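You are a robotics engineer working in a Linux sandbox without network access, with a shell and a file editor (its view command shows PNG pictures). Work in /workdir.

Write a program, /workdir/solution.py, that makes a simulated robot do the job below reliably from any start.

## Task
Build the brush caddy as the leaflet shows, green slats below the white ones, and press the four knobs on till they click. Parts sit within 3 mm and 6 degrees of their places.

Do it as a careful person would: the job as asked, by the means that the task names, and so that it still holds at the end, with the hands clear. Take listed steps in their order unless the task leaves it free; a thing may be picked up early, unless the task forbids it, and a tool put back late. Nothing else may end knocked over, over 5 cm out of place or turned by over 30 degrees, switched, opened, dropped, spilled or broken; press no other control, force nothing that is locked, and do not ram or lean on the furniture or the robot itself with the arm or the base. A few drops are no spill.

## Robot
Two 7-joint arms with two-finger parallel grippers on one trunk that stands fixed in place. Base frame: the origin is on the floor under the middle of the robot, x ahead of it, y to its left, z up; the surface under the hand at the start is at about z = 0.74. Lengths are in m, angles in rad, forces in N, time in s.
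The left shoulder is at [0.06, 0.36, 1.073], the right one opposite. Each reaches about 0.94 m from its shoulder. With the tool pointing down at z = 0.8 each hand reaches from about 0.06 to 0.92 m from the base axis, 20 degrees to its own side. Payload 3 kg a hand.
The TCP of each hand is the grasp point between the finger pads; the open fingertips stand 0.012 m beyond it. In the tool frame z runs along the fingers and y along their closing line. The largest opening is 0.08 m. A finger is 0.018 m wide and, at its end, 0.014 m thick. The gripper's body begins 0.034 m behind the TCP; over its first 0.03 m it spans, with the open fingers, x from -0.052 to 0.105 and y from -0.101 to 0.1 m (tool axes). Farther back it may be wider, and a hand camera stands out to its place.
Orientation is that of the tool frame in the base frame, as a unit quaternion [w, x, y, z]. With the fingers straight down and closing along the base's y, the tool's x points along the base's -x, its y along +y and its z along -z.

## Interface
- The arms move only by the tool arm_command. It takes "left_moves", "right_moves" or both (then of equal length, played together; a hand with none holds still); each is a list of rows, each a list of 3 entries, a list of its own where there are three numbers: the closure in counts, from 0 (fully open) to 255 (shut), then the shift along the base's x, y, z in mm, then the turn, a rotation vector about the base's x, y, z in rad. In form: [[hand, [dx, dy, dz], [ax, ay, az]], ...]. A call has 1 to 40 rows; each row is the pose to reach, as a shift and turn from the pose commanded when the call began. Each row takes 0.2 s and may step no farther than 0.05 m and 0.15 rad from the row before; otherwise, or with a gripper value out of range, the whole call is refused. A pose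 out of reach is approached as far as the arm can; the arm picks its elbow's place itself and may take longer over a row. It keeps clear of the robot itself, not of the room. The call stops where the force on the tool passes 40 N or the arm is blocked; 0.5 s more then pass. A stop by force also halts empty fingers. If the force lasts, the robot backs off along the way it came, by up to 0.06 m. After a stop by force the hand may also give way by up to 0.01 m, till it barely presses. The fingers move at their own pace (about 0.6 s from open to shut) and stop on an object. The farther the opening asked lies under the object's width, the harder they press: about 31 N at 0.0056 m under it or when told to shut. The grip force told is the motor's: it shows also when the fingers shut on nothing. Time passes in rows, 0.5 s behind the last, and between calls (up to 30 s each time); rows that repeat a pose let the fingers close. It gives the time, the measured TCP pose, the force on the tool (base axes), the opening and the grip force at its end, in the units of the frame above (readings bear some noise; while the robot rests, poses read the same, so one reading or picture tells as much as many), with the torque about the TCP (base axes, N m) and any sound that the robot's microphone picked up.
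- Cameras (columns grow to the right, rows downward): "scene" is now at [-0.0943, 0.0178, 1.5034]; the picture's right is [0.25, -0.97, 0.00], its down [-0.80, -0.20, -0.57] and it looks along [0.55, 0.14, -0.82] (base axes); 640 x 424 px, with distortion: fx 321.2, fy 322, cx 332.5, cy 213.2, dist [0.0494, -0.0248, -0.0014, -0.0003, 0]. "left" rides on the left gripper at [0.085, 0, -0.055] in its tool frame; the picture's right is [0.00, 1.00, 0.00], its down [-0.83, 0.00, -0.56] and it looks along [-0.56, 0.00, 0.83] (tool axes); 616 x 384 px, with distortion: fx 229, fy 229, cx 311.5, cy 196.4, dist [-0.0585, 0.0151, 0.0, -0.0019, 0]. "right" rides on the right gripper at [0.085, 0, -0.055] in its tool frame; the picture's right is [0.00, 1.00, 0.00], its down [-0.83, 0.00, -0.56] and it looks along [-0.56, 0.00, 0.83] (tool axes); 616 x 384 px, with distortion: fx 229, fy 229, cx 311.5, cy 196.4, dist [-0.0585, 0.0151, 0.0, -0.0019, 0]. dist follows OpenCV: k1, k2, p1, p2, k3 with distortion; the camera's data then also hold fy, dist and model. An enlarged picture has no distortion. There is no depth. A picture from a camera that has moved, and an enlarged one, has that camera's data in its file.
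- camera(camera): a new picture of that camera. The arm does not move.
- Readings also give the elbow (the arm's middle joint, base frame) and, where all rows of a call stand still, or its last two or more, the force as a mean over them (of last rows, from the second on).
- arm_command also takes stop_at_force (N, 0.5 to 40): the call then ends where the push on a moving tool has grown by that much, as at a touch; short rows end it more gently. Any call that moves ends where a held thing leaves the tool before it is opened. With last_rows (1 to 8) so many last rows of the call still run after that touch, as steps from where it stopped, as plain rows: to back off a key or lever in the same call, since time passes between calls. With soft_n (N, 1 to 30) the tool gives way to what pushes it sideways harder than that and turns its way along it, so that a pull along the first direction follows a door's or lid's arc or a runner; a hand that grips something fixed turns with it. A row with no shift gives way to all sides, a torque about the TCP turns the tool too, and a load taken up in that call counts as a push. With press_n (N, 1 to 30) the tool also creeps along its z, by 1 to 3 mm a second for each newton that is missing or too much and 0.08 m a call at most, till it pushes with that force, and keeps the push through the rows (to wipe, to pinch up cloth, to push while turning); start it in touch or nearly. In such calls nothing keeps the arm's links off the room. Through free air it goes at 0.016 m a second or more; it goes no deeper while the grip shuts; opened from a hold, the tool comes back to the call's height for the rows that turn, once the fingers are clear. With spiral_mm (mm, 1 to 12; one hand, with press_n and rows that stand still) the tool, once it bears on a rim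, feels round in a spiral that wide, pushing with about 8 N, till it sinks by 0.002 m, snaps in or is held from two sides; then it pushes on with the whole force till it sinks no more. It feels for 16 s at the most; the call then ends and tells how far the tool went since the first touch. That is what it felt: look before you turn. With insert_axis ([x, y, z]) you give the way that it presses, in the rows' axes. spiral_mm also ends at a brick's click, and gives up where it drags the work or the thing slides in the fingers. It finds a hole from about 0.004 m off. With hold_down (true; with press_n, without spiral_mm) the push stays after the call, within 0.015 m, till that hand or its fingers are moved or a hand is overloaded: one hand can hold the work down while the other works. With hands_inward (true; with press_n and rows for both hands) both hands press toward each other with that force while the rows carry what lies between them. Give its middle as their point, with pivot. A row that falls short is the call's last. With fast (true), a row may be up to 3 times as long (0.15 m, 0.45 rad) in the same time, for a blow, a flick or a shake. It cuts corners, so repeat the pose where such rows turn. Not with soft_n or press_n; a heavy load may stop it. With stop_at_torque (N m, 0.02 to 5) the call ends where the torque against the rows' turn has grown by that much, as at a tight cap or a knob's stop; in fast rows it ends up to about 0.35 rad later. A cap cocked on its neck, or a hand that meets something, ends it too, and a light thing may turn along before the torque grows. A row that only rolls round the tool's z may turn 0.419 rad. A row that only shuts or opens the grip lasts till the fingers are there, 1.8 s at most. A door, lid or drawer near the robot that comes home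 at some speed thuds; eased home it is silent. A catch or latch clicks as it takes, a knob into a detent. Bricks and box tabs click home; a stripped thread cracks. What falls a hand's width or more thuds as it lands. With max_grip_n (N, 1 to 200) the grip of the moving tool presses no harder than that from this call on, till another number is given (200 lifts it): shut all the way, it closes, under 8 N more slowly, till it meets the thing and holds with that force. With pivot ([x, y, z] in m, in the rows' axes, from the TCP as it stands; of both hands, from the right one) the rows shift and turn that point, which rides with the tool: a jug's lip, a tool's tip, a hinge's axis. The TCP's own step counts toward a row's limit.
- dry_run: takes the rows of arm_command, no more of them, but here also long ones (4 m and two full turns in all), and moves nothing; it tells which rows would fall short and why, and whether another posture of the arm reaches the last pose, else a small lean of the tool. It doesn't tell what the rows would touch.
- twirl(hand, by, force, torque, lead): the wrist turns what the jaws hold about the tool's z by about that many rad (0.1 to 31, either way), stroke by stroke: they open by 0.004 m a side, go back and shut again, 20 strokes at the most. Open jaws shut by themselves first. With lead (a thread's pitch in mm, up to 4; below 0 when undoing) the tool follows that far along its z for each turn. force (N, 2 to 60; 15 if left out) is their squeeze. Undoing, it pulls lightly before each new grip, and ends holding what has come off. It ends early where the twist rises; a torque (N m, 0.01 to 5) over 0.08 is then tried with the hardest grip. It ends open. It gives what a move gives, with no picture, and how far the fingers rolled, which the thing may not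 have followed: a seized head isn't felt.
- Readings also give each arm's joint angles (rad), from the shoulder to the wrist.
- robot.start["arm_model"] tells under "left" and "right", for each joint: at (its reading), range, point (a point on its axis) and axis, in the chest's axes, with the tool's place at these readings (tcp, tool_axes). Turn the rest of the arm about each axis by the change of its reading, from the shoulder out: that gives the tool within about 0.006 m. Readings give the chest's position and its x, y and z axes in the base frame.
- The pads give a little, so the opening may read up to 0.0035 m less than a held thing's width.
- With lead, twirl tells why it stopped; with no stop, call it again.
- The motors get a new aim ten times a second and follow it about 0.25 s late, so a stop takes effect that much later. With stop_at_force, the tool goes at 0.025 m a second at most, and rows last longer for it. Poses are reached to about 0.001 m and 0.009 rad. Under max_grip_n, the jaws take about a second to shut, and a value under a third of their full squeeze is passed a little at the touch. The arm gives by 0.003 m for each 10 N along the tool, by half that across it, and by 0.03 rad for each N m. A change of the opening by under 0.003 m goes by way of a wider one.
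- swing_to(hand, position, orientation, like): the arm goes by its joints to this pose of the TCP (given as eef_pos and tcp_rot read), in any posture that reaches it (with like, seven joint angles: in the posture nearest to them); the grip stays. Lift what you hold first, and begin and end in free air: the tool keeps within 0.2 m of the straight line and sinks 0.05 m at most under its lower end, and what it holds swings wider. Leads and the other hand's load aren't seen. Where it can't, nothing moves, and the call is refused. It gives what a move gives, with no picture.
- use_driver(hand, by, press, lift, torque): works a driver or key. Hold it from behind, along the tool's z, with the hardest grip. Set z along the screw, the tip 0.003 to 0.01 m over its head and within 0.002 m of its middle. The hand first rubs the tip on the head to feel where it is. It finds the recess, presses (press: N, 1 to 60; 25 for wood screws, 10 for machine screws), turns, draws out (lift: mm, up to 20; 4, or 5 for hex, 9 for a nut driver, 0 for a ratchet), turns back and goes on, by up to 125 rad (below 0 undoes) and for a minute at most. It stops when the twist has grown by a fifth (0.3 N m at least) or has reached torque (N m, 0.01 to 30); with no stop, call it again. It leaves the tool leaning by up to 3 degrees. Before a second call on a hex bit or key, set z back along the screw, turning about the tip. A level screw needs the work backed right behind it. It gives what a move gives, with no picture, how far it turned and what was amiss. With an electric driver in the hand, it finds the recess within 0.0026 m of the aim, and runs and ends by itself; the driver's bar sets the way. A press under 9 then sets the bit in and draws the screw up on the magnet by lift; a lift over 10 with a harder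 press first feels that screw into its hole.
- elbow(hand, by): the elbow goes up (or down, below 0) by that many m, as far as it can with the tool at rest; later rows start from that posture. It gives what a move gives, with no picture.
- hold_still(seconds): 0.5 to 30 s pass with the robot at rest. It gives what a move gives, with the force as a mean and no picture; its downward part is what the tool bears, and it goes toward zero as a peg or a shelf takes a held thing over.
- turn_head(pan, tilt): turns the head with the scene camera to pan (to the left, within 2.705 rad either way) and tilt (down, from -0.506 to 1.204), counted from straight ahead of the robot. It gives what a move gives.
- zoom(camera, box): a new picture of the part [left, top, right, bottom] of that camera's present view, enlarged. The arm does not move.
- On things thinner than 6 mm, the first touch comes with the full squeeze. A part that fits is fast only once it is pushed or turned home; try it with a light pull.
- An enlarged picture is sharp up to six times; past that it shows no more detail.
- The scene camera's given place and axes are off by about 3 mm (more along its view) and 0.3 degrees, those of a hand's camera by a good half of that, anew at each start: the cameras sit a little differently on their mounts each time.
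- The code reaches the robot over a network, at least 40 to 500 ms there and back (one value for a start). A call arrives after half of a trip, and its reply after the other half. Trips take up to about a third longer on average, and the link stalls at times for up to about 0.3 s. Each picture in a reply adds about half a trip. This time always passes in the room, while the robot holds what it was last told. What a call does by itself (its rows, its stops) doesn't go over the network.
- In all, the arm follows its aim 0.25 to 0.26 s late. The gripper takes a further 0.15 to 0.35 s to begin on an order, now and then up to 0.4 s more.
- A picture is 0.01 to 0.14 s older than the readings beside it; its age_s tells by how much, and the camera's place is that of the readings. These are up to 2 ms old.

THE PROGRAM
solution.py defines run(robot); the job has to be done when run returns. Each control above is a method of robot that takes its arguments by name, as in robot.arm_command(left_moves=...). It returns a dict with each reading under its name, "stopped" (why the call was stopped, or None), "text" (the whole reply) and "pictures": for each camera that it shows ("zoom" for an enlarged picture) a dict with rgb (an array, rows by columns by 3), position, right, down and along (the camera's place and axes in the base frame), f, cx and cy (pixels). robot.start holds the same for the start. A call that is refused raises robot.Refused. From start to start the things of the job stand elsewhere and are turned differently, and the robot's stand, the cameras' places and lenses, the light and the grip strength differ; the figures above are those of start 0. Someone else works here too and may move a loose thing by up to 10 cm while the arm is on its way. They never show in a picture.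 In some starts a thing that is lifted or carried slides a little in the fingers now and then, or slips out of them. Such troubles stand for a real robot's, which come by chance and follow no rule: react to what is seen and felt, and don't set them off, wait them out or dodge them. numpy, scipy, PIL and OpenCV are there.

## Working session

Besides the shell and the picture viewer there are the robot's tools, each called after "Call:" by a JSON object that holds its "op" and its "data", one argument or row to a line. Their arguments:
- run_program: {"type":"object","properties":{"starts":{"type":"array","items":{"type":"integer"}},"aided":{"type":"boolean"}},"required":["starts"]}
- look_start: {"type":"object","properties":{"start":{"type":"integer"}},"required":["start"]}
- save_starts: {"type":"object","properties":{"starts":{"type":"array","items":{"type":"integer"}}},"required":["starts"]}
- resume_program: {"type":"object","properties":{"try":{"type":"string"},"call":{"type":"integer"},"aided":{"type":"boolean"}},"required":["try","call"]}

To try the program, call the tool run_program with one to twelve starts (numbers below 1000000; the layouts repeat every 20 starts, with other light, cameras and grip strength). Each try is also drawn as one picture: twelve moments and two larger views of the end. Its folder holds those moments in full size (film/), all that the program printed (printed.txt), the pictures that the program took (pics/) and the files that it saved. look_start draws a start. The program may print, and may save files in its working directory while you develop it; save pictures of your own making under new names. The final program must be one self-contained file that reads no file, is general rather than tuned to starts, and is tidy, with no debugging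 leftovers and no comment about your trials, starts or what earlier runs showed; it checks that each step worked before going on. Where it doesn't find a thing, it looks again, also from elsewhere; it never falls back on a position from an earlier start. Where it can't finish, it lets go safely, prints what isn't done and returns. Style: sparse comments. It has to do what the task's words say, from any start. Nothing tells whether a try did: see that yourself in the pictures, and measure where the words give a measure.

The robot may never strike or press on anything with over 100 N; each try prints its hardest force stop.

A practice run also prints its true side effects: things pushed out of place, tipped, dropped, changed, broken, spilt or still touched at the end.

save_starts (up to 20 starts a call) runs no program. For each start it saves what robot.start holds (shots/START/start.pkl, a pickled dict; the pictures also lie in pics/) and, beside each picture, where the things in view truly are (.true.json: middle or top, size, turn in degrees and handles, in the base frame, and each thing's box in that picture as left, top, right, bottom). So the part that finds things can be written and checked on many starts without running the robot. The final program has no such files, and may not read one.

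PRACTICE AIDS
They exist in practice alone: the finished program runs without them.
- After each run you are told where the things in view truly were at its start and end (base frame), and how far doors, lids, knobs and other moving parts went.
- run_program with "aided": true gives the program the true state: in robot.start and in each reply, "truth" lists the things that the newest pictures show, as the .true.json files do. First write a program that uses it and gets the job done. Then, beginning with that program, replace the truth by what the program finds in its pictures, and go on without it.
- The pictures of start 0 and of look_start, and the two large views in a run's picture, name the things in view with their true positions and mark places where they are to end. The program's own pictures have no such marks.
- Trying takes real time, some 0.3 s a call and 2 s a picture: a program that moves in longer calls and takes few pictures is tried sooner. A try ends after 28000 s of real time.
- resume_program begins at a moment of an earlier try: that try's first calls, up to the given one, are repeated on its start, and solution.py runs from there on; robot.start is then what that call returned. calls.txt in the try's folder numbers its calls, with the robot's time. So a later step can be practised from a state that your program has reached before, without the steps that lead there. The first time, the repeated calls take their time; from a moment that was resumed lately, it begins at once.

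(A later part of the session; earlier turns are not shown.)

View /tmp/ends030.png

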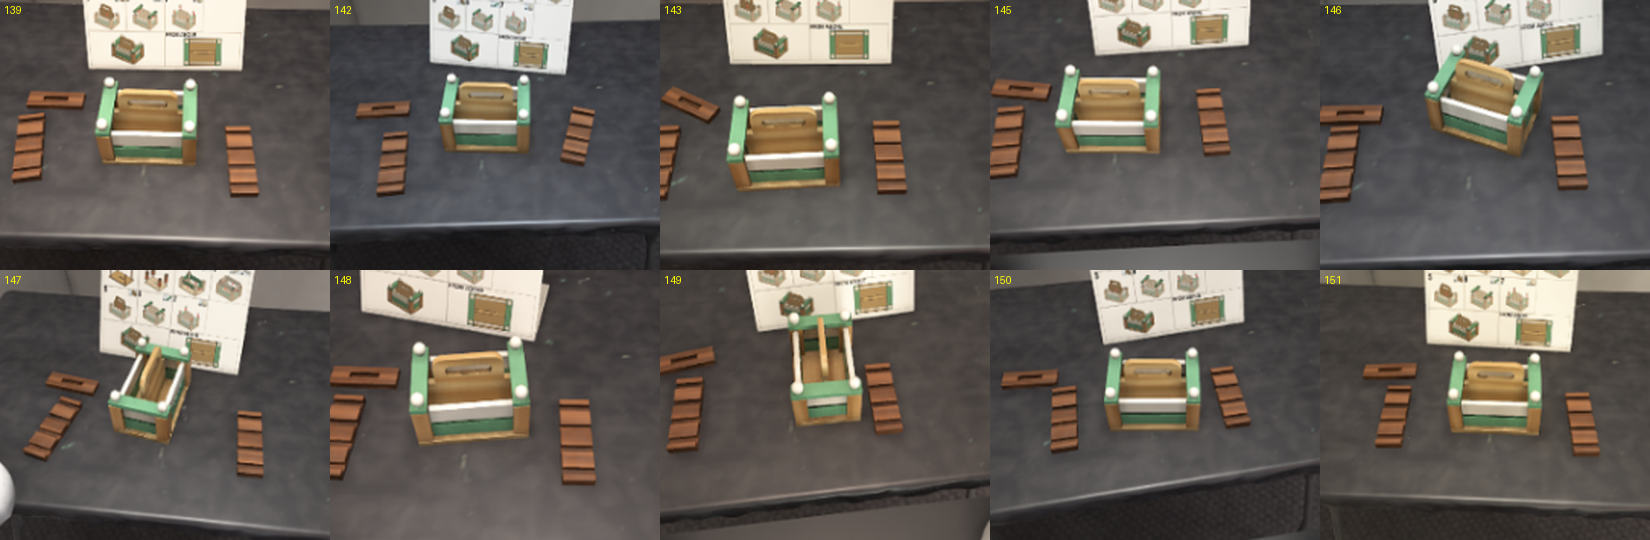

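```bash
cd /workdir; sed -n 400,940p src/70_job.py
```

```text
        note("  register", delta(known, self.floor.T))
        view.told = known @ inv(self.floor.T) @ view.told
        self.move_caddy(known)

    def gauge(self, views, hand, thorough=False):
        """How the part seems to be held, and how much better that fits the pictures than the way it was taken."""
        (thing, before), tool = self.held[hand], self.rig.pose(hand)
        seen, turning = Thing(thing.shape, thing.colour.replace("white", "shade"), thing.T), thing.shape is not KNOB
        things, firm = [seen, *self.unheld()], np.array([0.4, 0.4, 0.4, 3, 3, 3]) * MM
        steady = share = best_fit(views, seen, things, tool[:3, :3], firm, [(tool @ before, TIGHT[1:], 0)])
        if thorough or steady < 0.85:
            slips = itertools.product((0, -6, 6), [0], (0, -5, 6, 12, 18), [0], (0, -140, 140, -280, 280)[:5 if turning else 1], [0])
            tries = [(tool @ nudge(np.array(d) * MM) @ before, WIDE, 0.04 * any(d)) for d in slips]
            loose = np.array([4, 0.6, 4, 5 * turning, 80 * turning, 5 * turning]) * MM
            share = best_fit(views, seen, things, tool[:3, :3], loose, [(tool @ before, TIGHT, 0), *tries])
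        note("  held", len(views), delta(np.eye(4), inv(tool) @ seen.T @ inv(before)), steady, share, "SLID" * int(share > steady + 0.15))
        if share < 0.4 and not all(hulls(self.unheld()).hide(thing.centre()[None], view.T[:3, 3]) for view in views):
            raise Trouble(f"the {thing} does not show in the {hand} hand")
        return (inv(tool) @ seen.T, share - steady) if share > 0.55 else (before, 0)

    def regauge(self, views, hand, thorough=False):
        G, gain = self.gauge(views, hand, thorough)
        if thorough or gain > CLEARLY:
            self.held[hand] = self.held[hand][0], G
        self.carry()


# ---------------------------------------------------------------- handling parts

WIGGLES = np.array([(2.2, 0.9), (-2.2, 2.2), (3.5, -2.8)]) * MM


class Handler(Watcher):
    def close_on(self, hand, thing, grip, width):
        self.rig.jaws(hand, 0)
        off = inv(self.rig.pose(hand)) @ thing.T @ grip
        note("  closed", self.rig.width(hand) / MM, self.rig.force(hand), delta(np.eye(4), off))
        if not -4.5 * MM < self.rig.width(hand) - width < 2 * MM:
            self.rig.jaws(hand, width + 2 * SPARE)
            raise Trouble(f"the grip on the {thing} failed")
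        self.held[hand] = thing, nudge(np.r_[off[:3, 3] * [1, 0, 1], rotvec(off[:3, :3]) * Y]) @ inv(grip)

    def let_go(self, hand, way=Z):
        del self.held[hand]
        self.rig.jaws(hand, self.rig.width(hand) + 7 * MM)
        self.back_off(hand, 0.035, way)

    def open_to(self, hand, opening):
        self.back_off(hand)
        if counts(opening) != self.rig.closure[hand]:
            self.rig.jaws(hand, opening)

    def hover(self, hand, thing, grip, opening):
        """Brings the hand over a grip on a loose thing; tells whether that lies as the plan took it to."""
        planned = thing.T
        self.park(OTHER[hand])
        self.open_to(hand, opening)
        self.travel(hand, self.clear_of(hand, thing.T @ grip, 0.045))
        self.spot(hand, thing)
        far, angle = apart(planned, thing.T)
        column = shifted(thing.T @ grip, np.outer((0, 0.02), Z))
        return far < 3 * MM and angle < 6 * DEG and clearance(column, opening, obstacles(self.things, [thing])).min() > 0.8 * MM

    def pick(self, hand, thing, grip, width):
        if not self.hover(hand, thing, grip, width + 2 * SPARE):
            return
        if not self.ease(hand, thing.T @ grip, pace=2.5 * MM) and apart(self.rig.pose(hand), thing.T @ grip)[0] > 3 * MM:
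            raise Trouble(f"something is in the way at the {thing}")
        planned = thing.T
        self.spot(hand, thing, 0.005)
        if apart(planned, thing.T)[1] > 10 * DEG:
            return self.back_off(hand, 0.045)
        if apart(self.rig.pose(hand), thing.T @ grip)[0] > 1.2 * MM:
            self.ease(hand, thing.T @ grip)
        inside = thing in self.strays()
        self.close_on(hand, thing, grip, width)
        if inside:
            self.extract(hand)
        self.back_off(hand, 0.03)

    def extract(self, hand):
        """Lifts a part out of the caddy; if that comes along, the part is wedged and is twisted free."""
        start, thing = self.rig.pose(hand), self.held[hand][0]
        length = thing.T[:3, 0]
        tilt, steeper = np.arcsin(min(abs(length[2]), 1)) / DEG, np.copysign(1, length[2] * np.cross(start[:3, 1], length)[2])
        for twist in (0, 10 if tilt > 12 else -tilt, -10 if tilt > 12 else -5):
            raised = shifted(start @ turn(Y, steeper * twist), 0.018 * Z)
            self.carry(self.rig.follow(hand, line(start, raised, 2 * MM), soft_n=30, stop_at_force=10))
            if self.rig.weigh(hand) < 1.4 + 1.2 * (thing.shape is HANDLE):
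                return
            self.carry(self.rig.follow(hand, line(self.rig.pose(hand), start, 2 * MM), soft_n=30, stop_at_force=15))
        self.let_go(hand)
        raise Trouble(f"the {thing} is wedged in the caddy")

    def drag(self, thing, part, legs):
        """Slides a part over the table with the fingertips on top of it."""
        for hand, touch, goal in legs:
            grip = inv(part) @ touch
            if not self.hover(hand, thing, grip, PRESSING):
                return
            for _ in range(7):
                rest = line(thing.T @ inv(part), goal, 5 * MM, 0.04)
                far, angle = apart(thing.T @ inv(part), goal)
                if far < 2.5 * MM and angle < 2 * DEG:
                    break
                if not self.ease(hand, shifted(thing.T @ grip, 4 * MM * Z)):
                    raise Trouble(f"something is in the way at the {thing}")
                slope = np.ptp(np.sort(thing.hull().corners()[0, :, 2])[4:])
                if self.ease(hand, shifted(thing.T @ grip, -(4 * MM + slope) * Z), pace=1.5 * MM, guard=3):
                    raise Trouble(f"the {thing} is not under the fingers")
                start, path = thing.T, rest[:12] @ part @ inv(thing.T) @ self.rig.pose(hand)
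                stopped = self.rig.follow(hand, path, press_n=3.5, insert_axis=[0, 0, -1])
                note("  stroke", len(path), stopped, self.rig.force(hand), delta(path[-1], self.rig.pose(hand)))
                self.ease(hand, shifted(self.rig.pose(hand), 0.012 * Z), guard=12)
                trail = line(start, rest[:12][-1] @ part, 4 * MM, 0.05)[::-1]
                views = [self.picture(hand, around([Thing(thing.shape, None, T) for T in trail], 0.01))]
                best_fit(views, thing, self.things, np.eye(3), np.array([0.01, 0.01, 0, 0, 0, 0.3]),
                         [(T, (6, *WIDE), 0.005 * k) for k, T in enumerate(trail)])
                fit = settle_on(views, thing, self.things, TIGHT, 0.002)
                note("  dragged", fit, delta(trail[0], thing.T))
                if stopped or fit < 0.35:
                    raise Trouble(f"the {thing} did not slide as it should")
            self.back_off(hand, 0.03)

    def tow(self, hand, part, k, shift):
        """Moves the caddy over the table by a grip on one of its parts."""
        grip, opening = GRIPS[part.shape].T[k], GRIPS[part.shape].width[k] + 2 * SPARE
        self.park(OTHER[hand])
        self.open_to(hand, opening)
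        self.travel(hand, self.clear_of(hand, part.T @ grip, 0.03))
        self.track_caddy(self.picture(hand))
        if not self.ease(hand, part.T @ grip, pace=2.5 * MM):
            raise Trouble("something is in the way at the caddy")
        self.rig.jaws(hand, 0)
        start = self.rig.pose(hand)
        self.ease(hand, shift @ start, pace=2.5 * MM, guard=12)
        self.move_caddy(shifted(self.floor.T, (self.rig.pose(hand) - start)[:3, 3] * [1, 1, 0]))
        self.rig.jaws(hand, opening)
        self.back_off(hand, 0.03)
        self.track_caddy(self.picture(hand))

    def set_down(self, hand, coming=(), onward=lambda T: 0):
        """Puts the held part on a roomy place of the table; onward tells what it costs to go on from there."""
        thing, G = self.held[hand]
        shape, room = thing.shape, obstacles([*self.things, *coming], [thing])
        rests = [turn(Z, yaw) @ rest for rest in rests_from(shape, G) for yaw in range(0, 360, 30)]
        low, high = self.outline.min(0), self.outline.max(0)
        spots = np.stack(np.meshgrid(np.arange(low[0], high[0], 0.025), np.arange(low[1], high[1], 0.025), TABLE), -1).reshape(-1, 3)
        places = shifted(np.array(rests)[:, None], spots[inward(self.outline, spots) > 0]).reshape(-1, 4, 4)
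        places = places[inward(self.outline, apply(places, shape.tips)).min(1) > 0]
        cost = (tight(shape.hull.at(places).gap(room), 0.012, 0.03) + 3 * self.hazard(places[:, :3, 3])
                + np.linalg.norm(places[:, :2, 3] - thing.T[:2, 3], axis=1) * 8)
        order, opening = np.argsort(cost)[:3000], self.rig.width(hand) + 0.01
        places, cost = places[order], cost[order]
        tools = places @ inv(G)
        tools = shifted(tools, np.maximum(TABLE + MM - fingers(opening).at(tools).lowest(), 0)[:, None] * Z)
        cost += tight(clearance(tools, opening, room), 4 * MM, 10 * MM)
        order = np.argsort(cost)[:600]
        cost = cost[order] + strain(self.arms[hand], tools[order], room)
        order = order[np.argsort(cost)[:(cost < NEVER / 2).sum()]]
        self.back_off(hand)
        for k in [*sorted(order[::25], key=lambda k: onward(places[k]))[:4], *order[:10]]:
            above = self.clear_of(hand, tools[k], 0.03)
            if self.route(hand, above):
                note("SET DOWN", thing, places[k][:3, 3])
                self.travel(hand, above)
                self.ease(hand, shifted(tools[k], 4 * MM * Z))
                self.ease(hand, shifted(tools[k], -3 * MM * Z), pace=1.5 * MM, guard=3)
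                thing.T = places[k]
                self.let_go(hand)
                return self.examine(thing) if shape is KNOB else self.spot(hand, thing)
        here = self.rig.pose(hand)
        self.ease(hand, shifted(here, (TABLE - self.body(hand).at(here).lowest()) * Z), pace=2 * MM, guard=3)
        self.let_go(hand)
        self.lose(thing)
        raise Trouble(f"there was no good place to put the {thing} down")

    def hand_over(self, giver, grip, width):
        taker = OTHER[giver]
        thing, G = self.held[giver]
        cost, T = meeting(self.arms, thing.shape, {giver: inv(G)[None], taker: grip[None]}, self.unheld(), self.hazard)
        note("  meeting", cost, T[0, :3, 3])
        if cost[0] > NEVER / 2:
            raise Trouble(f"the hands cannot pass the {thing}")
        self.park(taker)
        self.travel(giver, T[0] @ inv(G))
        self.open_to(taker, width + 2 * SPARE)
        self.travel(taker, self.clear_of(taker, thing.T @ grip, 0.06, -(thing.T @ grip)[:3, 2]))
        for back in (0.03, 0):
            self.regauge([self.picture(h, around([thing], 0.01)) for h in HANDS], giver)
            goal = thing.T @ grip
            if gripper(width + 2 * SPARE).at(goal).gap(gripper(self.rig.width(giver) + 2 * SPARE).at(self.rig.pose(giver))) < 1 * MM:
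                return self.back_off(taker, 0.01, -goal[:3, 2])
            if not self.ease(taker, goal @ frame([0, 0, -back]), goal[:3, 2]):
                self.back_off(taker, 0.01, -goal[:3, 2])
                raise Trouble(f"the hands touched while passing the {thing}")
        try:
            self.close_on(taker, thing, grip, width)
        except Trouble:
            self.back_off(taker, 0.01, -goal[:3, 2])
            raise
        self.let_go(giver, -self.rig.pose(giver)[:3, 2])
        self.park(giver)

    def take_aim(self, hand, helped):
        """Measures the caddy and checks the held part, if need be also from the side with the other hand's camera."""
        thing, other, own = self.held[hand][0], OTHER[hand], self.picture(hand)
        self.track_caddy(own)
        if helped or self.gauge([own], hand)[1] > CLEARLY:
            across = bearing(self.rig.pose(hand)[:3, 1]) + 90 * (thing.shape is KNOB)
            points = np.concatenate([apply(thing.T, thing.shape.faces[::5, 0]), around([self.floor], 0.005)[:8]])
            side = self.glance(other, points, 0.27, [across, across + 180], 25, self.caddy() + [thing])
            if side:
                self.register(side)
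            self.regauge([own, side] if side else [own], hand, thorough=bool(side))

    def wiggle(self, hand, slot, size):
        """Circles under light pressure, so that the part finds its way past a rim."""
        a = np.arange(8) * np.pi / 4
        loop = np.vstack([np.column_stack([np.cos(a), np.sin(a)]) * size, [0, 0]]) @ (self.floor.T @ slot.T)[:3, :2].T
        self.carry(self.rig.follow(hand, shifted(self.rig.pose(hand), loop), press_n=3, insert_axis=[0, 0, -1]))

    def insert(self, hand, slot, short):
        """Lowers the part from over its slot; tells whether it went in."""
        thing, depth = self.held[hand][0], short or -2 * MM

        def height():
            return (thing.T - self.floor.T @ slot.T)[2, 3]

        def sink(to, pace, guard):
            return height() < to + MM or self.ease(hand, shifted(self.rig.pose(hand), (to - height()) * Z), Z, pace, guard)

        def clicked():
            return "snap" in self.rig.heard or "click" in self.rig.heard

        for size in [*WIGGLES, None]:
            if sink(max(slot.entry - 0.018, depth), 1.2 * MM, 3):
                sink(depth, 2.5 * MM, 4)
            note("  down", height() / MM, "of", short / MM, self.rig.force(hand), np.array(self.rig.read[f"{hand}_torque"]), self.rig.heard)
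            if slot.shape is KNOB and height() < 6 * MM:
                sink(height() - 8 * MM, 1 * MM, 8 if clicked() else 22)
                note("  pressed", height() / MM, self.rig.force(hand), self.rig.heard)
            if clicked() if slot.shape is KNOB else height() < short + 3 * MM:
                return True
            if size is not None:
                self.wiggle(hand, slot, size)
                note("  wiggled", height() / MM, self.rig.force(hand), self.rig.heard)
        return False

    def seat(self, hand, seating):
        slot, j = seating.slot, seating.grip_like(hand, 0)
        thing, planned = self.held[hand][0], seating.grips.T[j]
        self.held[hand], self.rig.heard = (thing, inv(planned)), ""

        def tool(above):
            return shifted(self.floor.T @ slot.T, (slot.entry + above) * Z) @ inv(self.held[hand][1])

        self.park(OTHER[hand])
        self.travel(hand, self.clear_of(hand, tool(0), 0.015))
        for again in (False, True):
            for above, helped in ((0.008, again or slot.shape is HANDLE), (0.003, False)):
                self.take_aim(hand, helped)
                far, angle = apart(planned, inv(self.held[hand][1]))
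                if far > 3 * MM or angle > 4 * DEG:
                    return self.back_off(hand)
                self.ease(hand, tool(above), pace=2.5 * MM, guard=4, tip=apply(self.held[hand][1], slot.shape.foot[None])[0])
            note("  aimed", int(again), delta(tool(above), self.rig.pose(hand)))
            if self.insert(hand, slot, seating.short[j]):
                slot.thing, thing.T = thing, self.floor.T @ slot.T
                self.let_go(hand)
                return self.check(hand, slot)
            self.back_off(hand, (tool(0.012) - self.rig.pose(hand))[2, 3])
        raise Trouble(f"the {thing} does not go in")

    def check(self, hand, slot):
        """Makes sure that the part has come to rest in its place; if not, it counts as loose again."""
        thing, views = slot.thing, [self.picture(hand)]
        self.track_caddy(views[0])
        if slot.shape is KNOB:
            return
        home, slot.thing = thing.T, None
        tries = [(shifted(home, up * Z), WIDE if up else TIGHT, 0.05 * (up > 0)) for up in np.arange(0, slot.slack + 0.006, 0.005)]
        outside = bearing(self.floor.T[:3, :3] @ -slot.T[:3, 3])
        for elevation in (None, 40, 70):
            if elevation and (view := self.glance(hand, around([thing], 0.03), 0.25, [outside, outside + 180], elevation, [thing])):
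                self.register(view)
                views.append(view)
            share = best_fit(views, thing, self.things, np.eye(3), np.array([1, 1, 3, 10, 10, 30]) * MM, tries)
            if slot.shape is POST and share > SURE:
                find_grooves(views, thing, self.things)
            note("  seated", delta(home, thing.T), share)
            if share > SURE and slot.holds(thing, self.floor):
                slot.thing, thing.T = thing, home
                return
            fitted, thing.T = thing.T, home
        thing.T = fitted
        if share < SURE:
            self.lose(thing)
        raise Trouble(f"the {thing} did not settle in its place")


# ---------------------------------------------------------------- the job

class Job(Handler):
    def __init__(self, robot):
        super().__init__(robot)
        self.shunned, self.attempt = [], None

    def doubt(self, hand, tools):
        """An extra cost for poses like those at which this hand has failed."""
        likeness = [(np.abs(tools - T)[:, :3] * [1, 1, 1, 20]).sum((1, 2)) < 1.2 for h, T in self.shunned if h == hand]
        return 6 * sum(likeness)

    def seatings(self, grips, slots):
        return [Seating(self.arms, grips, slot, self.floor, self.unheld(), self.doubt) for slot in slots if slot.shape is grips.shape]

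    def starts(self, parts, things):
        return [(t, hand, cost + self.doubt(hand, t.T @ GRIPS[t.shape].T))
                for t in parts for hand, cost in pick_costs(self.arms, t, things).items()]

    def plan(self, parts, things, seatings):
        return cheapest(self.arms, seatings[0].grips, self.starts(parts, things), seatings, things)

    def go_on(self, slots):
        """The next action with the part in hand."""
        (hand, (thing, G)), = self.held.items()
        grips = GRIPS[thing.shape].besides(inv(G))
        start = np.where(np.arange(len(grips.T)), NEVER, 0)
        slots = [slot for slot in slots if slot.colour == thing.colour and not self.strays()]
        plan = cheapest(self.arms, grips, [(thing, hand, start)], self.seatings(grips, slots), self.things)
        note(" ON", plan and (round(plan[0], 1), [h[0] + str(k) for h, k in plan[1]], (plan[3].slot.T[:3, 3] / MM).round()))
        if not plan:
            return self.put_aside(hand)
        _, chain, _, seating = plan
        self.attempt = chain[-1][0], self.floor.T @ seating.slot.T @ grips.T[seating.grip_like(*chain[-1])]
        if len(chain) > 1:
            self.hand_over(hand, grips.T[chain[1][1]], grips.width[chain[1][1]])
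        else:
            self.seat(hand, seating)

    def put_aside(self, hand, coming=()):
        """Sets the part down where it is handiest for a new grip."""
        thing, things = self.held[hand][0], [*self.unheld(), *coming]
        seatings = self.seatings(GRIPS[thing.shape], [slot for slot in self.open_slots() if slot.colour == thing.colour])

        def onward(T):
            parts = [Thing(thing.shape, thing.colour, T)]
            plan = seatings and self.plan(parts, things, seatings)
            return (plan[0] if plan else NEVER + min(cost.min() for _, _, cost in self.starts(parts, things))) // 3

        self.set_down(hand, coming, onward)

    def fetch(self, slots):
        """Takes the handiest part for one of the slots, or else makes one handy."""
        kinds = {slot.shape: [t for t in self.loose() if (t.shape, t.colour) == (slot.shape, slot.colour)] for slot in slots}
        seatings = {shape: self.seatings(GRIPS[shape], slots) for shape in kinds}
        for shape, parts in kinds.items():
            if plan := self.plan(parts, self.things, seatings[shape]):
                note("PLAN", plan[2], plan[2].centre(), plan[0], [h[0] + str(k) for h, k in plan[1]])
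                return self.take(plan[2], *plan[1][0])

        def handy(thing, things):
            return self.plan([thing], things, seatings[thing.shape])

        def beside(some, within=0.02):
            return [t for t in self.loose() if t not in parts and t.hull().gap(hulls(some), 0.1) < within]

        def cramped(floor, things):
            ways = [Seating(self.arms, GRIPS[slot.shape], slot, floor, things, self.doubt) for slot in slots]
            return min(cost.min() for seating in ways for cost in seating.cost.values())

        now = cramped(self.floor, self.things)
        note("CRAMPED", now)
        if now > 10 and self.shove(lambda floor, things: cramped(floor, things) < min(now - 3, 14)):
            return
        if now > NEVER / 2:
            raise Trouble(f"no hand gets to the place of the {slots[0]}")
        parts = list(itertools.chain(*kinds.values()))
        above = [t for t in self.loose() if any(covers(t, part) for part in parts)]
        perched = [t for t in parts if perches(t, self.things)]
        if not (any(self.slide(t, handy) for t in parts if t not in perched) or any(map(self.shift, beside(perched) + parts + above))
                or self.shove(lambda _, things: any(self.effort(t, things) < 12 for t in parts))
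                or any(map(self.shift, beside(parts) + [t for t in beside(parts, 0.06) if t.shape is HANDLE]))):
            raise Trouble(f"there is no way to take a {slots[0]}")

    def take(self, thing, hand, k):
        grips = GRIPS[thing.shape]
        self.attempt = hand, thing.T @ grips.T[k]
        self.pick(hand, thing, grips.T[k], grips.width[k])

    def slide(self, thing, good, coming=()):
        """Drags a part to a place that is good, if there is one."""
        others = [t for t in [*self.things, *coming] if t is not thing]
        if thing.shape is KNOB:
            return False
        slide = Slide(self.arms, self.doubt, thing, self.things, self.outline, coming)
        found = slide.search(lambda T: good(Thing(thing.shape, thing.colour, T), others))
        note("DRAG", thing, thing.centre(), found and (found[0], [(h, L[:2, 3]) for h, _, L in found[1]]))
        if found:
            hand, touch, _ = found[1][0]
            self.attempt = hand, slide.start @ touch
            self.drag(thing, slide.part, found[1])
        return bool(found)

    def lifting(self, thing, things):
        """The thing as it is to be gripped, a knob counting as a ball, with the better hand and its cost by grip."""
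        taken = Thing(KNOB, thing.colour, frame(thing.T[:3, 3])) if thing.shape is KNOB else thing
        return min(self.starts([taken], [t for t in things if t is not thing]), key=lambda start: start[2].min())

    def effort(self, thing, things):
        return self.lifting(thing, things)[2].min()

    def shift(self, thing, coming=()):
        """Takes a part by any grip, or else drags it to where it can be taken; tells whether either is possible."""
        _, hand, cost = min(self.starts([thing], self.things), key=lambda start: start[2].min())
        note("SHIFT", thing, thing.centre(), cost.min())
        if cost.min() < NEVER / 2:
            self.take(thing, hand, cost.argmin())
            return True
        if thing.shape is KNOB:
            return self.pluck(thing, coming)
        return self.slide(thing, lambda t, things: self.effort(t, things) < NEVER / 2, coming)

    def pluck(self, knob, coming):
        """Moves a knob that lies awry to a roomier place, holding it like a ball; tells whether that is possible."""
        ball, hand, cost = self.lifting(knob, self.things)
        if cost.min() > NEVER / 2:
            return False
        self.attempt = hand, ball.T @ GRIPS[KNOB].T[cost.argmin()]
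        self.pick(hand, knob, inv(knob.T) @ self.attempt[1], 23.5 * MM)
        if self.held:
            self.put_aside(hand, coming)
        return True

    def shove(self, good):
        """Draws the caddy a little aside to a place that is good, if there is one."""
        caddy, rest = self.caddy(), [t for t in self.things if t not in self.caddy()]
        starts = [start for start in self.starts(caddy[1:], self.things) if start[2].min() < NEVER / 2]
        least = min(hulls(caddy).gap(obstacles(rest)) - 0.5 * MM, 4 * MM)
        for far, way in itertools.product((0.02, 0.03, 0.04), circle(1, 0, 16) / MM) if starts else ():
            path = frame(np.outer(np.linspace(0, far, 9), way))
            moved = [Thing(t.shape, t.colour, path[-1] @ t.T) for t in caddy]
            if (apart(moved[0].T, self.site)[0] < 0.043 and hulls(caddy).at(path).gap(obstacles(rest)).min() > least
                    and good(moved[0], rest + moved)):
                part, hand, cost = min(starts, key=lambda start: start[2].min())
                note("SHOVE", part, hand, far * way)
                self.tow(hand, part, cost.argmin(), path[-1])
                return True
        return False

    def clear_ground(self):
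        """Moves those parts aside that the caddy's walls would put out of reach."""
        fixed = [t for t in self.things if t not in self.loose() or t.shape is HANDLE]
        for thing in self.loose():
            before = itertools.takewhile(lambda step: all((s.shape, s.colour) != (thing.shape, thing.colour) for s in step), self.steps)
            coming = [Thing(s.shape, s.colour, self.floor.T @ s.T) for step in before for s in step]
            then = [t for t in fixed if t is not thing and all(t.shape is not c.shape for c in coming)] + coming
            if not coming or self.effort(thing, then) < NEVER / 2:
                continue
            if thing.shape is KNOB or not Slide(self.arms, self.doubt, thing, then, self.outline).search(lambda T: True):
                self.shift(thing, coming)
                for hand in list(self.held):
                    self.set_down(hand, coming)
        return True

    def retrieve(self, strays):
        """Gets a part out of the caddy; where slats bar the way, one of these is to come out first."""
        if not any(self.shift(t) for t in sorted(strays, key=lambda t: self.effort(t, self.things))):
            filled = [[slot for slot in step if slot.thing] for step in self.steps]
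            slats = [slot for slot in next(filter(None, filled[::-1]), []) if slot.shape in (LONG, SHORT)]
            if not slats:
                raise Trouble(f"the {strays[0]} lies in the caddy out of reach")
            min(slats, key=lambda slot: self.effort(strays[0], [t for t in self.things if t is not slot.thing])).thing = None
            note("UNDO")

    def recover(self):
        for hand in sorted(HANDS, key=lambda h: h in self.held):
            if hand in self.held:
                self.set_down(hand)
            self.park(hand)
        if self.floor:
            views = self.survey()
            self.find_caddy(views)
            self.review(views)

    def persist(self, action):
        """Repeats an action till it tells that it is done, taking stock after each trouble."""
        troubles, upset = 0, False
        for _ in range(40):
            try:
                if upset:
                    self.recover()
                upset, self.attempt = False, None
                if action():
                    return
            except FAULTS as trouble:
                note("TROUBLE", sys.exc_info()[1], "" if isinstance(sys.exc_info()[1], Trouble) else traceback.format_exc())
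                self.shunned += [self.attempt] if self.attempt else []
                troubles, upset, self.attempt = troubles + 1, True, None
                if troubles > 6:
                    raise
                print(f"Taking stock because {trouble}.")
        raise Trouble("the work does not get on")

    def advance(self, count):
        """One action toward a caddy of that many parts; tells whether it has them."""
        if len(self.caddy()) >= count:
            return True
        if self.held:
            self.go_on(self.open_slots())
        elif strays := self.strays():
            self.retrieve(strays)
        else:
            self.fetch(self.open_slots())
        return len(self.caddy()) >= count

    def build(self):
        self.persist(self.prepare)
        self.persist(self.clear_ground)
        while self.open_slots():
            self.persist(functools.partial(self.advance, len(self.caddy()) + 1))

    def withdraw(self):
        for hand in list(self.held):
            with contextlib.suppress(*FAULTS):
                self.set_down(hand)
        for hand in HANDS * 2:
            with contextlib.suppress(*FAULTS):
                self.park(hand)


def run(robot):
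    job = Job(robot)
    try:
        job.build()
        note("DONE")
    except FAULTS as trouble:
        note("GAVE UP", trouble)
        left = collections.Counter(str(slot) for step in job.steps for slot in step if not slot.thing)
        print(f"Stopped because {trouble}. Not fitted: " + ", ".join(f"{n} x {name}" for name, n in left.items()))
    job.withdraw()
```

```bash
cd /workdir; cat src/50_arm.py src/65_drag.py
```

```text
# ---------------------------------------------------------------- arms

class Trouble(Exception):
    pass


class Refusal(Trouble):
    pass


FAULTS = Trouble, ValueError, LookupError, cv2.error


def skew(v):
    return np.cross(np.eye(3), v)


def yaw_of(R):
    """The tool's turn about the vertical, its lean aside."""
    tilt = unit(np.cross(-Z, R[..., 2])) * np.arccos(np.clip(-R[..., 2:, 2], -1, 1))
    flat = rot(-tilt) @ R @ DOWN
    return np.arctan2(flat[..., 1, 0], flat[..., 0, 0])


class Arm:
    EASY = np.array([0, 0, 0, 2.0, 0, 1.2, 0])
    PULL = np.array([0, 0, 0.5, 0, 0.1, 0, 0])
    SWIVEL = np.array([0, 0, 0, 0, 0, 0, 0.12])  # the wrist's turn that the elbow can make up for
    ALONG = np.array([0.3, 0.65, 1, 1.25, 1.5, 1.75, 1.75, 2, 2, 3])
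    ASIDE = np.array([0, 0, 0, 0, 0, -0.06, 0.06, -0.06, 0.06, 0])
    GIRTH = np.array([0.1, 0.1, 0.12, 0.1, 0.1, 0.065, 0.065, 0.07, 0.07, 0.07])

    def __init__(self, model, chest, axes):
        self.at, self.range = np.array(model["at"]), np.array(model["range"])
        self.points = apply(chest, np.array(model["point"]))
        self.axes = np.array(model["axis"]) @ chest[:3, :3].T
        self.tool = frame(apply(chest, np.array([model["tcp"]]))[0], axes)
        self.pan, self.roll = np.sign(self.axes[0, 2]), np.sign(self.axes[6] @ axes[:, 2])

    def forward(self, q):
        T, points, axes = np.tile(np.eye(4), (len(q), 1, 1)), [], []
        for p, a, angle in zip(self.points, self.axes, (q - self.at).T[..., None, None]):
            points.append(T[:, :3, :3] @ p + T[:, :3, 3])
            axes.append(T[:, :3, :3] @ a)
            K = skew(unit(a))
            R = np.eye(3) + np.sin(angle) * K + (1 - np.cos(angle)) * (K @ K)
            T = T @ frame(p - R @ p, R)
        return T @ self.tool, np.stack(points, 1), np.stack(axes, 1)

    def limbs(self, q):
        """Middles of balls, GIRTH in radius, that fill the arm from the shoulder to the wrist."""
        tool, points, axes = self.forward(q)
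        chain = np.stack([points[:, 1], points[:, 3], points[:, 4], tool[:, :3, 3] - 0.21 * tool[:, :3, 2]], 1)
        return np.maximum(1 - np.abs(self.ALONG[:, None] - np.arange(4)), 0) @ chain + self.ASIDE[:, None] * axes[:, None, 5]

    def heading(self, T):
        wrist = T[..., :3, 3] - 0.2 * T[..., :3, 2] - self.points[0]
        return np.arctan2(wrist[..., 1], wrist[..., 0])

    def solve(self, T):
        """Joint angles for the poses, and by how much each stays inside the joints' ranges."""
        low, high = self.range.T
        middle = self.range[6].mean()
        q = np.tile(self.EASY, (len(T), 1))
        q[:, 0] = self.pan * self.heading(T)
        q[:, 6] = self.roll * (self.heading(T) - yaw_of(T[:, :3, :3]))
        for _ in range(18):
            tool, points, axes = self.forward(q)
            miss = np.hstack([T[:, :3, 3] - tool[:, :3, 3],
                              0.3 * rotvec(T[:, :3, :3] @ np.swapaxes(tool[:, :3, :3], 1, 2))])
            Jt = np.concatenate([np.cross(axes, tool[:, None, :3, 3] - points), 0.3 * axes], 2)
            J = np.swapaxes(Jt, 1, 2)
            wish = self.PULL * (self.EASY - q)
            step = wish + (Jt @ np.linalg.solve(J @ Jt + 2e-4 * np.eye(6), miss[..., None] - J @ wish[..., None]))[..., 0]
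            q += step / np.maximum(np.abs(step).max(1, keepdims=True) / 0.4, 1)
            q[:, :6] = np.clip(q[:, :6], low[:6], high[:6])
        q[:, 6] = (q[:, 6] - middle + np.pi) % (2 * np.pi) + middle - np.pi
        room = (np.minimum(q - np.maximum(low, [-2, -2, -2, 0.45, -2, 0.15, -9]), high - q) + self.SWIVEL).min(1)
        return q, np.where(np.linalg.norm(miss, axis=1) < 2 * MM, room, -1)


def limb_gap(a, b):
    return (np.linalg.norm(a[:, :, None] - b[:, None], axis=3) - Arm.GIRTH[:, None] - Arm.GIRTH).min((1, 2))


def limb_room(limbs, room):
    """Free distance between the forearm and the table or the boxes."""
    balls = limbs[:, 3:]
    free = np.minimum(room.distance(balls.reshape(-1, 3)).reshape(balls.shape[:2]), balls[..., 2] - TABLE)
    return (free - Arm.GIRTH[3:]).min(1)


def line(A, B, pace, swing=0.03):
    far, angle = apart(A, B)
    n = int(np.ceil(max(far / pace, angle / swing, 1)))
    share = np.arange(1, n + 1)[:, None] / n
    return frame(A[:3, 3] + share * (B - A)[:3, 3], rot(share * rotvec(B[:3, :3] @ A[:3, :3].T)) @ A[:3, :3])


def between(a, b, step):
    return np.linspace(a, b, int(np.abs(b - a).max() / step) + 3)


def counts(opening):
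    return int(np.clip(round(255 * (1 - opening / 0.08)), 0, 255))


class Rig:
    """The robot: its readings, plain moves and pictures."""

    def __init__(self, robot):
        self.robot, self.read, self.settled, self.heard = robot, dict(robot.start), True, ""
        self.closure = {h: counts(self.width(h)) for h in HANDS}
        self.bias = {h: np.eye(4) for h in HANDS}
        self.mounts = {h: np.eye(4) for h in HANDS}
        self.scatter = {h: np.zeros(3) for h in HANDS}
        self.lens = {h: robot.start["pictures"][h] for h in HANDS}
        chest = frame(self.read["chest position"], np.array(self.read["chest axes"]).T)
        self.arms = {h: Arm(self.read["arm_model"][h], chest, self.pose(h)[:3, :3]) for h in HANDS}

    def reading(self, hand):
        w, *v = self.read[f"{hand}_tcp_rot"]
        return frame(self.read[f"{hand}_eef_pos"], Rotation.from_quat([*v, w]).as_matrix())

    def pose(self, hand):
        return self.reading(hand) @ self.bias[hand]

    def posture(self, hand):
        return np.array(self.read[f"{hand}_joint angles"])

    def limbs(self, hand):
        return self.arms[hand].limbs(self.posture(hand)[None])

    def width(self, hand):
        return self.read[f"{hand}_grip_width"]

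    def force(self, hand):
        return np.array(self.read[f"{hand}_wrist_force"])

    def call(self, control, **arguments):
        try:
            reply = getattr(self.robot, control)(**arguments)
        except self.robot.Refused as refusal:
            raise Refusal(str(refusal)) from refusal
        self.read.update(reply)
        self.heard += str(reply.get("heard", ""))
        self.settled = control == "hold_still"
        return reply["stopped"]

    def follow(self, hand, path, **options):
        """Plays a path from where the hand is; tells why that was stopped, if it was."""
        start, stopped = shifted(self.pose(hand), -self.scatter[hand]), None
        for k in range(0, len(path), 40):
            if not stopped:
                some = path[k:k + 40]
                shifts, turns = (some - start)[:, :3, 3] / MM, rotvec(some[:, :3, :3] @ start[:3, :3].T)
                rows = [[self.closure[hand], d.tolist(), a.tolist()] for d, a in zip(shifts, turns)]
                stopped, start = self.call("arm_command", **{f"{hand}_moves": rows}, **options), some[-1]
        miss = (self.pose(hand) - path[-1])[:3, 3]  # half of a slow move's miss is chance and must not be corrected
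        self.scatter[hand] = miss / 2 * ("soft_n" in options and not stopped and np.linalg.norm(miss) < 1.5 * MM)
        return stopped

    def swing(self, hand, T, start, end, splits=3):
        """Goes to a pose by the joints' way between two postures; where the arm will not, rows keep the tool on that way."""
        *v, w = Rotation.from_matrix(T[:3, :3]).as_quat().tolist()
        self.scatter[hand] = np.zeros(3)
        if np.abs(start - self.posture(hand)).max() < 0.25:
            with contextlib.suppress(Refusal):
                return self.call("swing_to", hand=hand, position=T[:3, 3].tolist(), orientation=[w, *v], like=end.tolist())
            note("  REFUSED", hand, T[:3, 3], splits, end)
            if splits and np.abs(end - start).max() > 0.2:
                middle = (start + end) / 2
                return (self.swing(hand, self.arms[hand].forward(middle[None])[0][0], start, middle, splits - 1)
                        or self.swing(hand, T, middle, end, splits - 1))
        path = self.arms[hand].forward(between(start, end, 0.03))[0]
        share = np.linspace(0, 1, len(path))[:, None]
        return self.follow(hand, shifted(path, (self.pose(hand) - path[0])[:3, 3] * (1 - share) + (T - path[-1])[:3, 3] * share))

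    def jaws(self, hand, opening):
        self.closure[hand] = counts(opening)
        return self.call("arm_command", **{f"{hand}_moves": [[self.closure[hand], [0, 0, 0], [0, 0, 0]]]})

    def settle(self):
        if not self.settled:
            self.call("hold_still", seconds=0.5)

    def weigh(self, hand):
        loads = []
        for _ in range(4):
            self.call("hold_still", seconds=0.5)
            loads.append(-self.force(hand)[2])
        note("  weighed", np.array(loads))
        return np.mean(loads)

    def picture(self, hand, points=None):
        """A view from the hand's camera, enlarged round the given points."""
        self.settle()
        lens = self.lens[hand]
        size = np.array(lens["rgb"].shape[1::-1], float)
        low, high = np.zeros(2), size
        if points is not None:
            Q = apply(inv(self.pose(hand) @ CAMERA), points)
            uv = np.clip(lens["f"] * Q[:, :2] / np.maximum(Q[:, 2:], 0.01) + [lens["cx"], lens["cy"]], 0, size)
            half = size / 2 * np.clip(((np.ptp(uv, axis=0) + 16) / size).max(), 0.25, 1)
            middle = np.clip((uv.min(0) + uv.max(0)) / 2, half, size - half)
            low, high = middle - half, middle + half
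        shot = self.robot.zoom(camera=hand, box=np.r_[low, high].round().astype(int).tolist())["pictures"]["zoom"]
        other = OTHER[hand]
        view = View(shot, hand, self.mounts, None)
        self.bias[hand] = inv(self.reading(hand)) @ view.told @ inv(CAMERA)
        view.screen = Boxes.join([Boxes.join([WRIST, fingers(self.width(hand)).grown(1.5 * MM)]).at(self.pose(hand)),
                                  gripper(self.width(other)).at(self.pose(other))])
        return view


# ---------------------------------------------------------------- sliding a part out of a tight spot

PRESSING = 0.02


def outline_of(P):
    return cv2.convexHull(P[:, :2].astype(np.float32))[:, 0].astype(float)


def inward(outline, P):
    """How far points lie within a convex outline, seen from above."""
    edge, to = unit(np.roll(outline, -1, 0) - outline), P[..., None, :2] - outline
    return (edge[:, 0] * to[..., 1] - edge[:, 1] * to[..., 0]).min(-1)


def level_frame(thing):
    """A level frame on top of a thing, with x along its length."""
    length = thing.T[:3, 2 if thing.shape is POST and abs(thing.T[2, 2]) < 0.7 else 0]
    top = thing.hull().corners()[0, :, 2].max()
    return frame([*thing.centre()[:2], top], rot(Z * np.arctan2(length[1], length[0])))


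def touches(shape):
    """Ways to set the fingertips on a part: tool frames in its level frame, with their costs."""
    reach = 0.55 * shape.radius
    ways = [(turn(Z, yaw), x, lean, cost) for x in (0, -reach, reach)
            for yaw, cost in ((90, 0), (270, 0), (45, 4), (135, 4), (225, 4), (315, 4), (0, 5), (180, 5))
            for lean in (0, -15, 15, -27, 27, -35, 35, -43, 43, -53, 53)]
    tools = [shifted(way(basis, 0, tips(lean) - 2, lean, 0, 0)[0], x * X) for basis, x, lean, _ in ways]
    return np.array(tools), np.array([cost + 2 * abs(x) / reach + (lean / 25) ** 2 for _, x, lean, cost in ways])


def strokes(racked):
    steps = np.arange(1, 25)[:, None]
    if racked:
        return nudge(np.array([steps * [s * 2 * MM, 0, 0, 0, 0, 0] for s in (-1, 1)]))
    ways = [(np.cos(a) * 0.01, np.sin(a) * 0.01, 0, 0, 0, spin * DEG) for a in np.arange(16) * np.pi / 8 for spin in (0, -4, 4)]
    return nudge(np.array([steps * w for w in ways + [(0, 0, 0, 0, 0, s * 4 * DEG) for s in (-1, 1)]]))


class Slide:
    """Searches for a few straight strokes, with the fingertips on top of a part, after which it can be taken."""

    def __init__(self, arms, doubt, thing, things, outline, coming=()):
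        self.arms, self.doubt, self.thing, self.outline = arms, doubt, thing, outline
        self.start, flat = level_frame(thing), laid_down(thing)
        self.part = inv(self.start) @ thing.T
        self.rack = rack_of(thing, things)
        self.room = obstacles(things, [thing])
        self.later = obstacles([*things, *coming], [thing])
        self.walls = obstacles(things, [thing, self.rack])
        floor = next(t for t in things if t.shape is FLOOR)
        deck, pegs = outline_of(floor.hull().corners()[0]), Boxes(floor.hull().frames[1:], FLOOR.hull.half[1:])
        if inward(deck, thing.centre()) > 0 and thing.hull().lowest() > TABLE + 9 * MM:
            self.outline, self.walls = deck, Boxes.join([obstacles(things, [thing, floor]), pegs])
        self.least = min(4 * MM, thing.hull().gap(self.walls) - 0.5 * MM)
        self.touches, self.effort = touches(thing.shape)
        self.strokes = strokes(self.rack)
        grips = GRIPS[thing.shape]
        usable = np.flatnonzero(access(grips, flat, Boxes.spans(), SPARE) < NEVER / 2)
        if self.rack:
            usable = usable[np.abs(grips.T[usable, 0, 3]) > 0.6 * thing.shape.radius]
        else:
            usable = usable[np.linspace(0, len(usable) - 1, 40).astype(int)]
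        self.final = inv(self.start) @ (thing.T if self.rack or self.outline is deck else flat)
        self.grips, self.opening = self.final @ grips.T[usable], np.median(grips.width[usable]) + 2 * SPARE

    def handy(self, L):
        """Up to a dozen ways (hand, touch, cost) to bear on the part there."""
        tools = L @ self.touches
        column = shifted(tools, np.array([0, 0.03, 0.08])[:, None, None] * Z)
        cost = self.effort + tight(clearance(column, PRESSING, self.room).min(0), 2 * MM, 8 * MM)
        costs = {h: c + 2 * self.doubt(h, tools) for h, c in reached(self.arms, cost, tools, self.room, 0.1).items()}
        best = np.minimum(*costs.values())
        order = [k for k in np.argsort(best) if best[k] < NEVER / 2]
        return [(min(HANDS, key=lambda h: costs[h][k]), k, best[k]) for k in order[:6] + order[6::len(order) // 6 + 1]]

    def onward(self, cost, L, legs):
        """Where one more stroke can bring the part."""
        ways, path = self.handy(L), L @ self.strokes
        if not ways:
            return
        free = self.thing.shape.hull.at(path @ self.part).gap(self.walls, 0.005) > self.least
        free &= inward(self.outline, path[..., :3, 3]) > min(0.01, inward(self.outline, L[:3, 3]))
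        if self.rack:
            free &= np.abs(apply(inv(self.rack.T), path[..., :3, 3])[..., 1]) < 0.0235
        free = np.logical_and.accumulate(free, 1)
        roomy = np.zeros(free.shape + (len(ways),), bool)
        roomy[free] = clearance(path[free][:, None] @ self.touches[[k for _, k, _ in ways]], PRESSING, self.room) > 2 * MM
        effort = np.where(np.logical_and.accumulate(roomy, 1), [c for _, _, c in ways], NEVER)
        for i, j in np.argwhere(effort.min(2) < NEVER):
            hand, k, more = ways[effort[i, j].argmin()]
            far, angle = apart(L, path[i, j])
            last = j + 1 == free.shape[1] or effort[i, j + 1].min() >= NEVER
            total = cost + 4 + more / 2 + far / 0.025 + angle * 3
            yield total, path[i, j], legs + [(hand, self.touches[k], path[i, j])], last or j % 6 == 5

    def takeable(self, nodes):
        """Those of the places where some grip is in reach and has room, the best first."""
        places = np.array([L for _, L, _, _ in nodes])
        tools = shifted(places[:, None] @ self.grips, np.array([0, 0.04])[:, None, None, None] * Z)
        stretch = np.min([np.linalg.norm(tools[0, ..., :2, 3] - arm.points[0, :2], axis=-1) for arm in self.arms.values()], 0)
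        gaps = np.where(stretch < 0.76, clearance(tools, self.opening, self.later).min(0), -1)
        cost = [n[0] for n in nodes] + tight(gaps.max(1), 2 * MM, 10 * MM) * 2 + 6 * ramp((gaps > 6 * MM).sum(1), 6, 0)
        return [(cost[k], *nodes[k][1:3]) for k in np.argsort(cost) if cost[k] < NEVER / 2]

    def search(self, works):
        """The cost and the strokes (hand, touch, level frame reached) to a pose that works, or None."""
        def cell(L, size):
            return tuple(np.r_[L[:2, 3] / size, L[:2, 0] * 0.05 / size].round())

        fringe, tried, spread = [(0, self.start, [])], set(), set()
        for _ in range(1 if self.rack else 3):
            nodes = sorted((n for node in fringe for n in self.onward(*node)), key=lambda n: n[0])
            fresh = [n for n in nodes if (key := cell(n[1], 0.002 if self.rack else 0.012)) not in tried and not tried.add(key)]
            for k in range(0, len(fresh), 400):
                for cost, L, legs in self.takeable(fresh[k:k + 400])[:24:3]:
                    reach = [strain(self.arms[hand], shifted(goal @ touch, np.outer((0, 0.1), Z)), self.room)
                             for hand, touch, goal in legs]
                    if np.max(reach) < NEVER / 2 and works(L @ self.final):
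                        return cost, legs
            fringe = [n[:3] for n in nodes if n[3] and (key := cell(n[1], 0.03)) not in spread and not spread.add(key)][:50]
        return None
```

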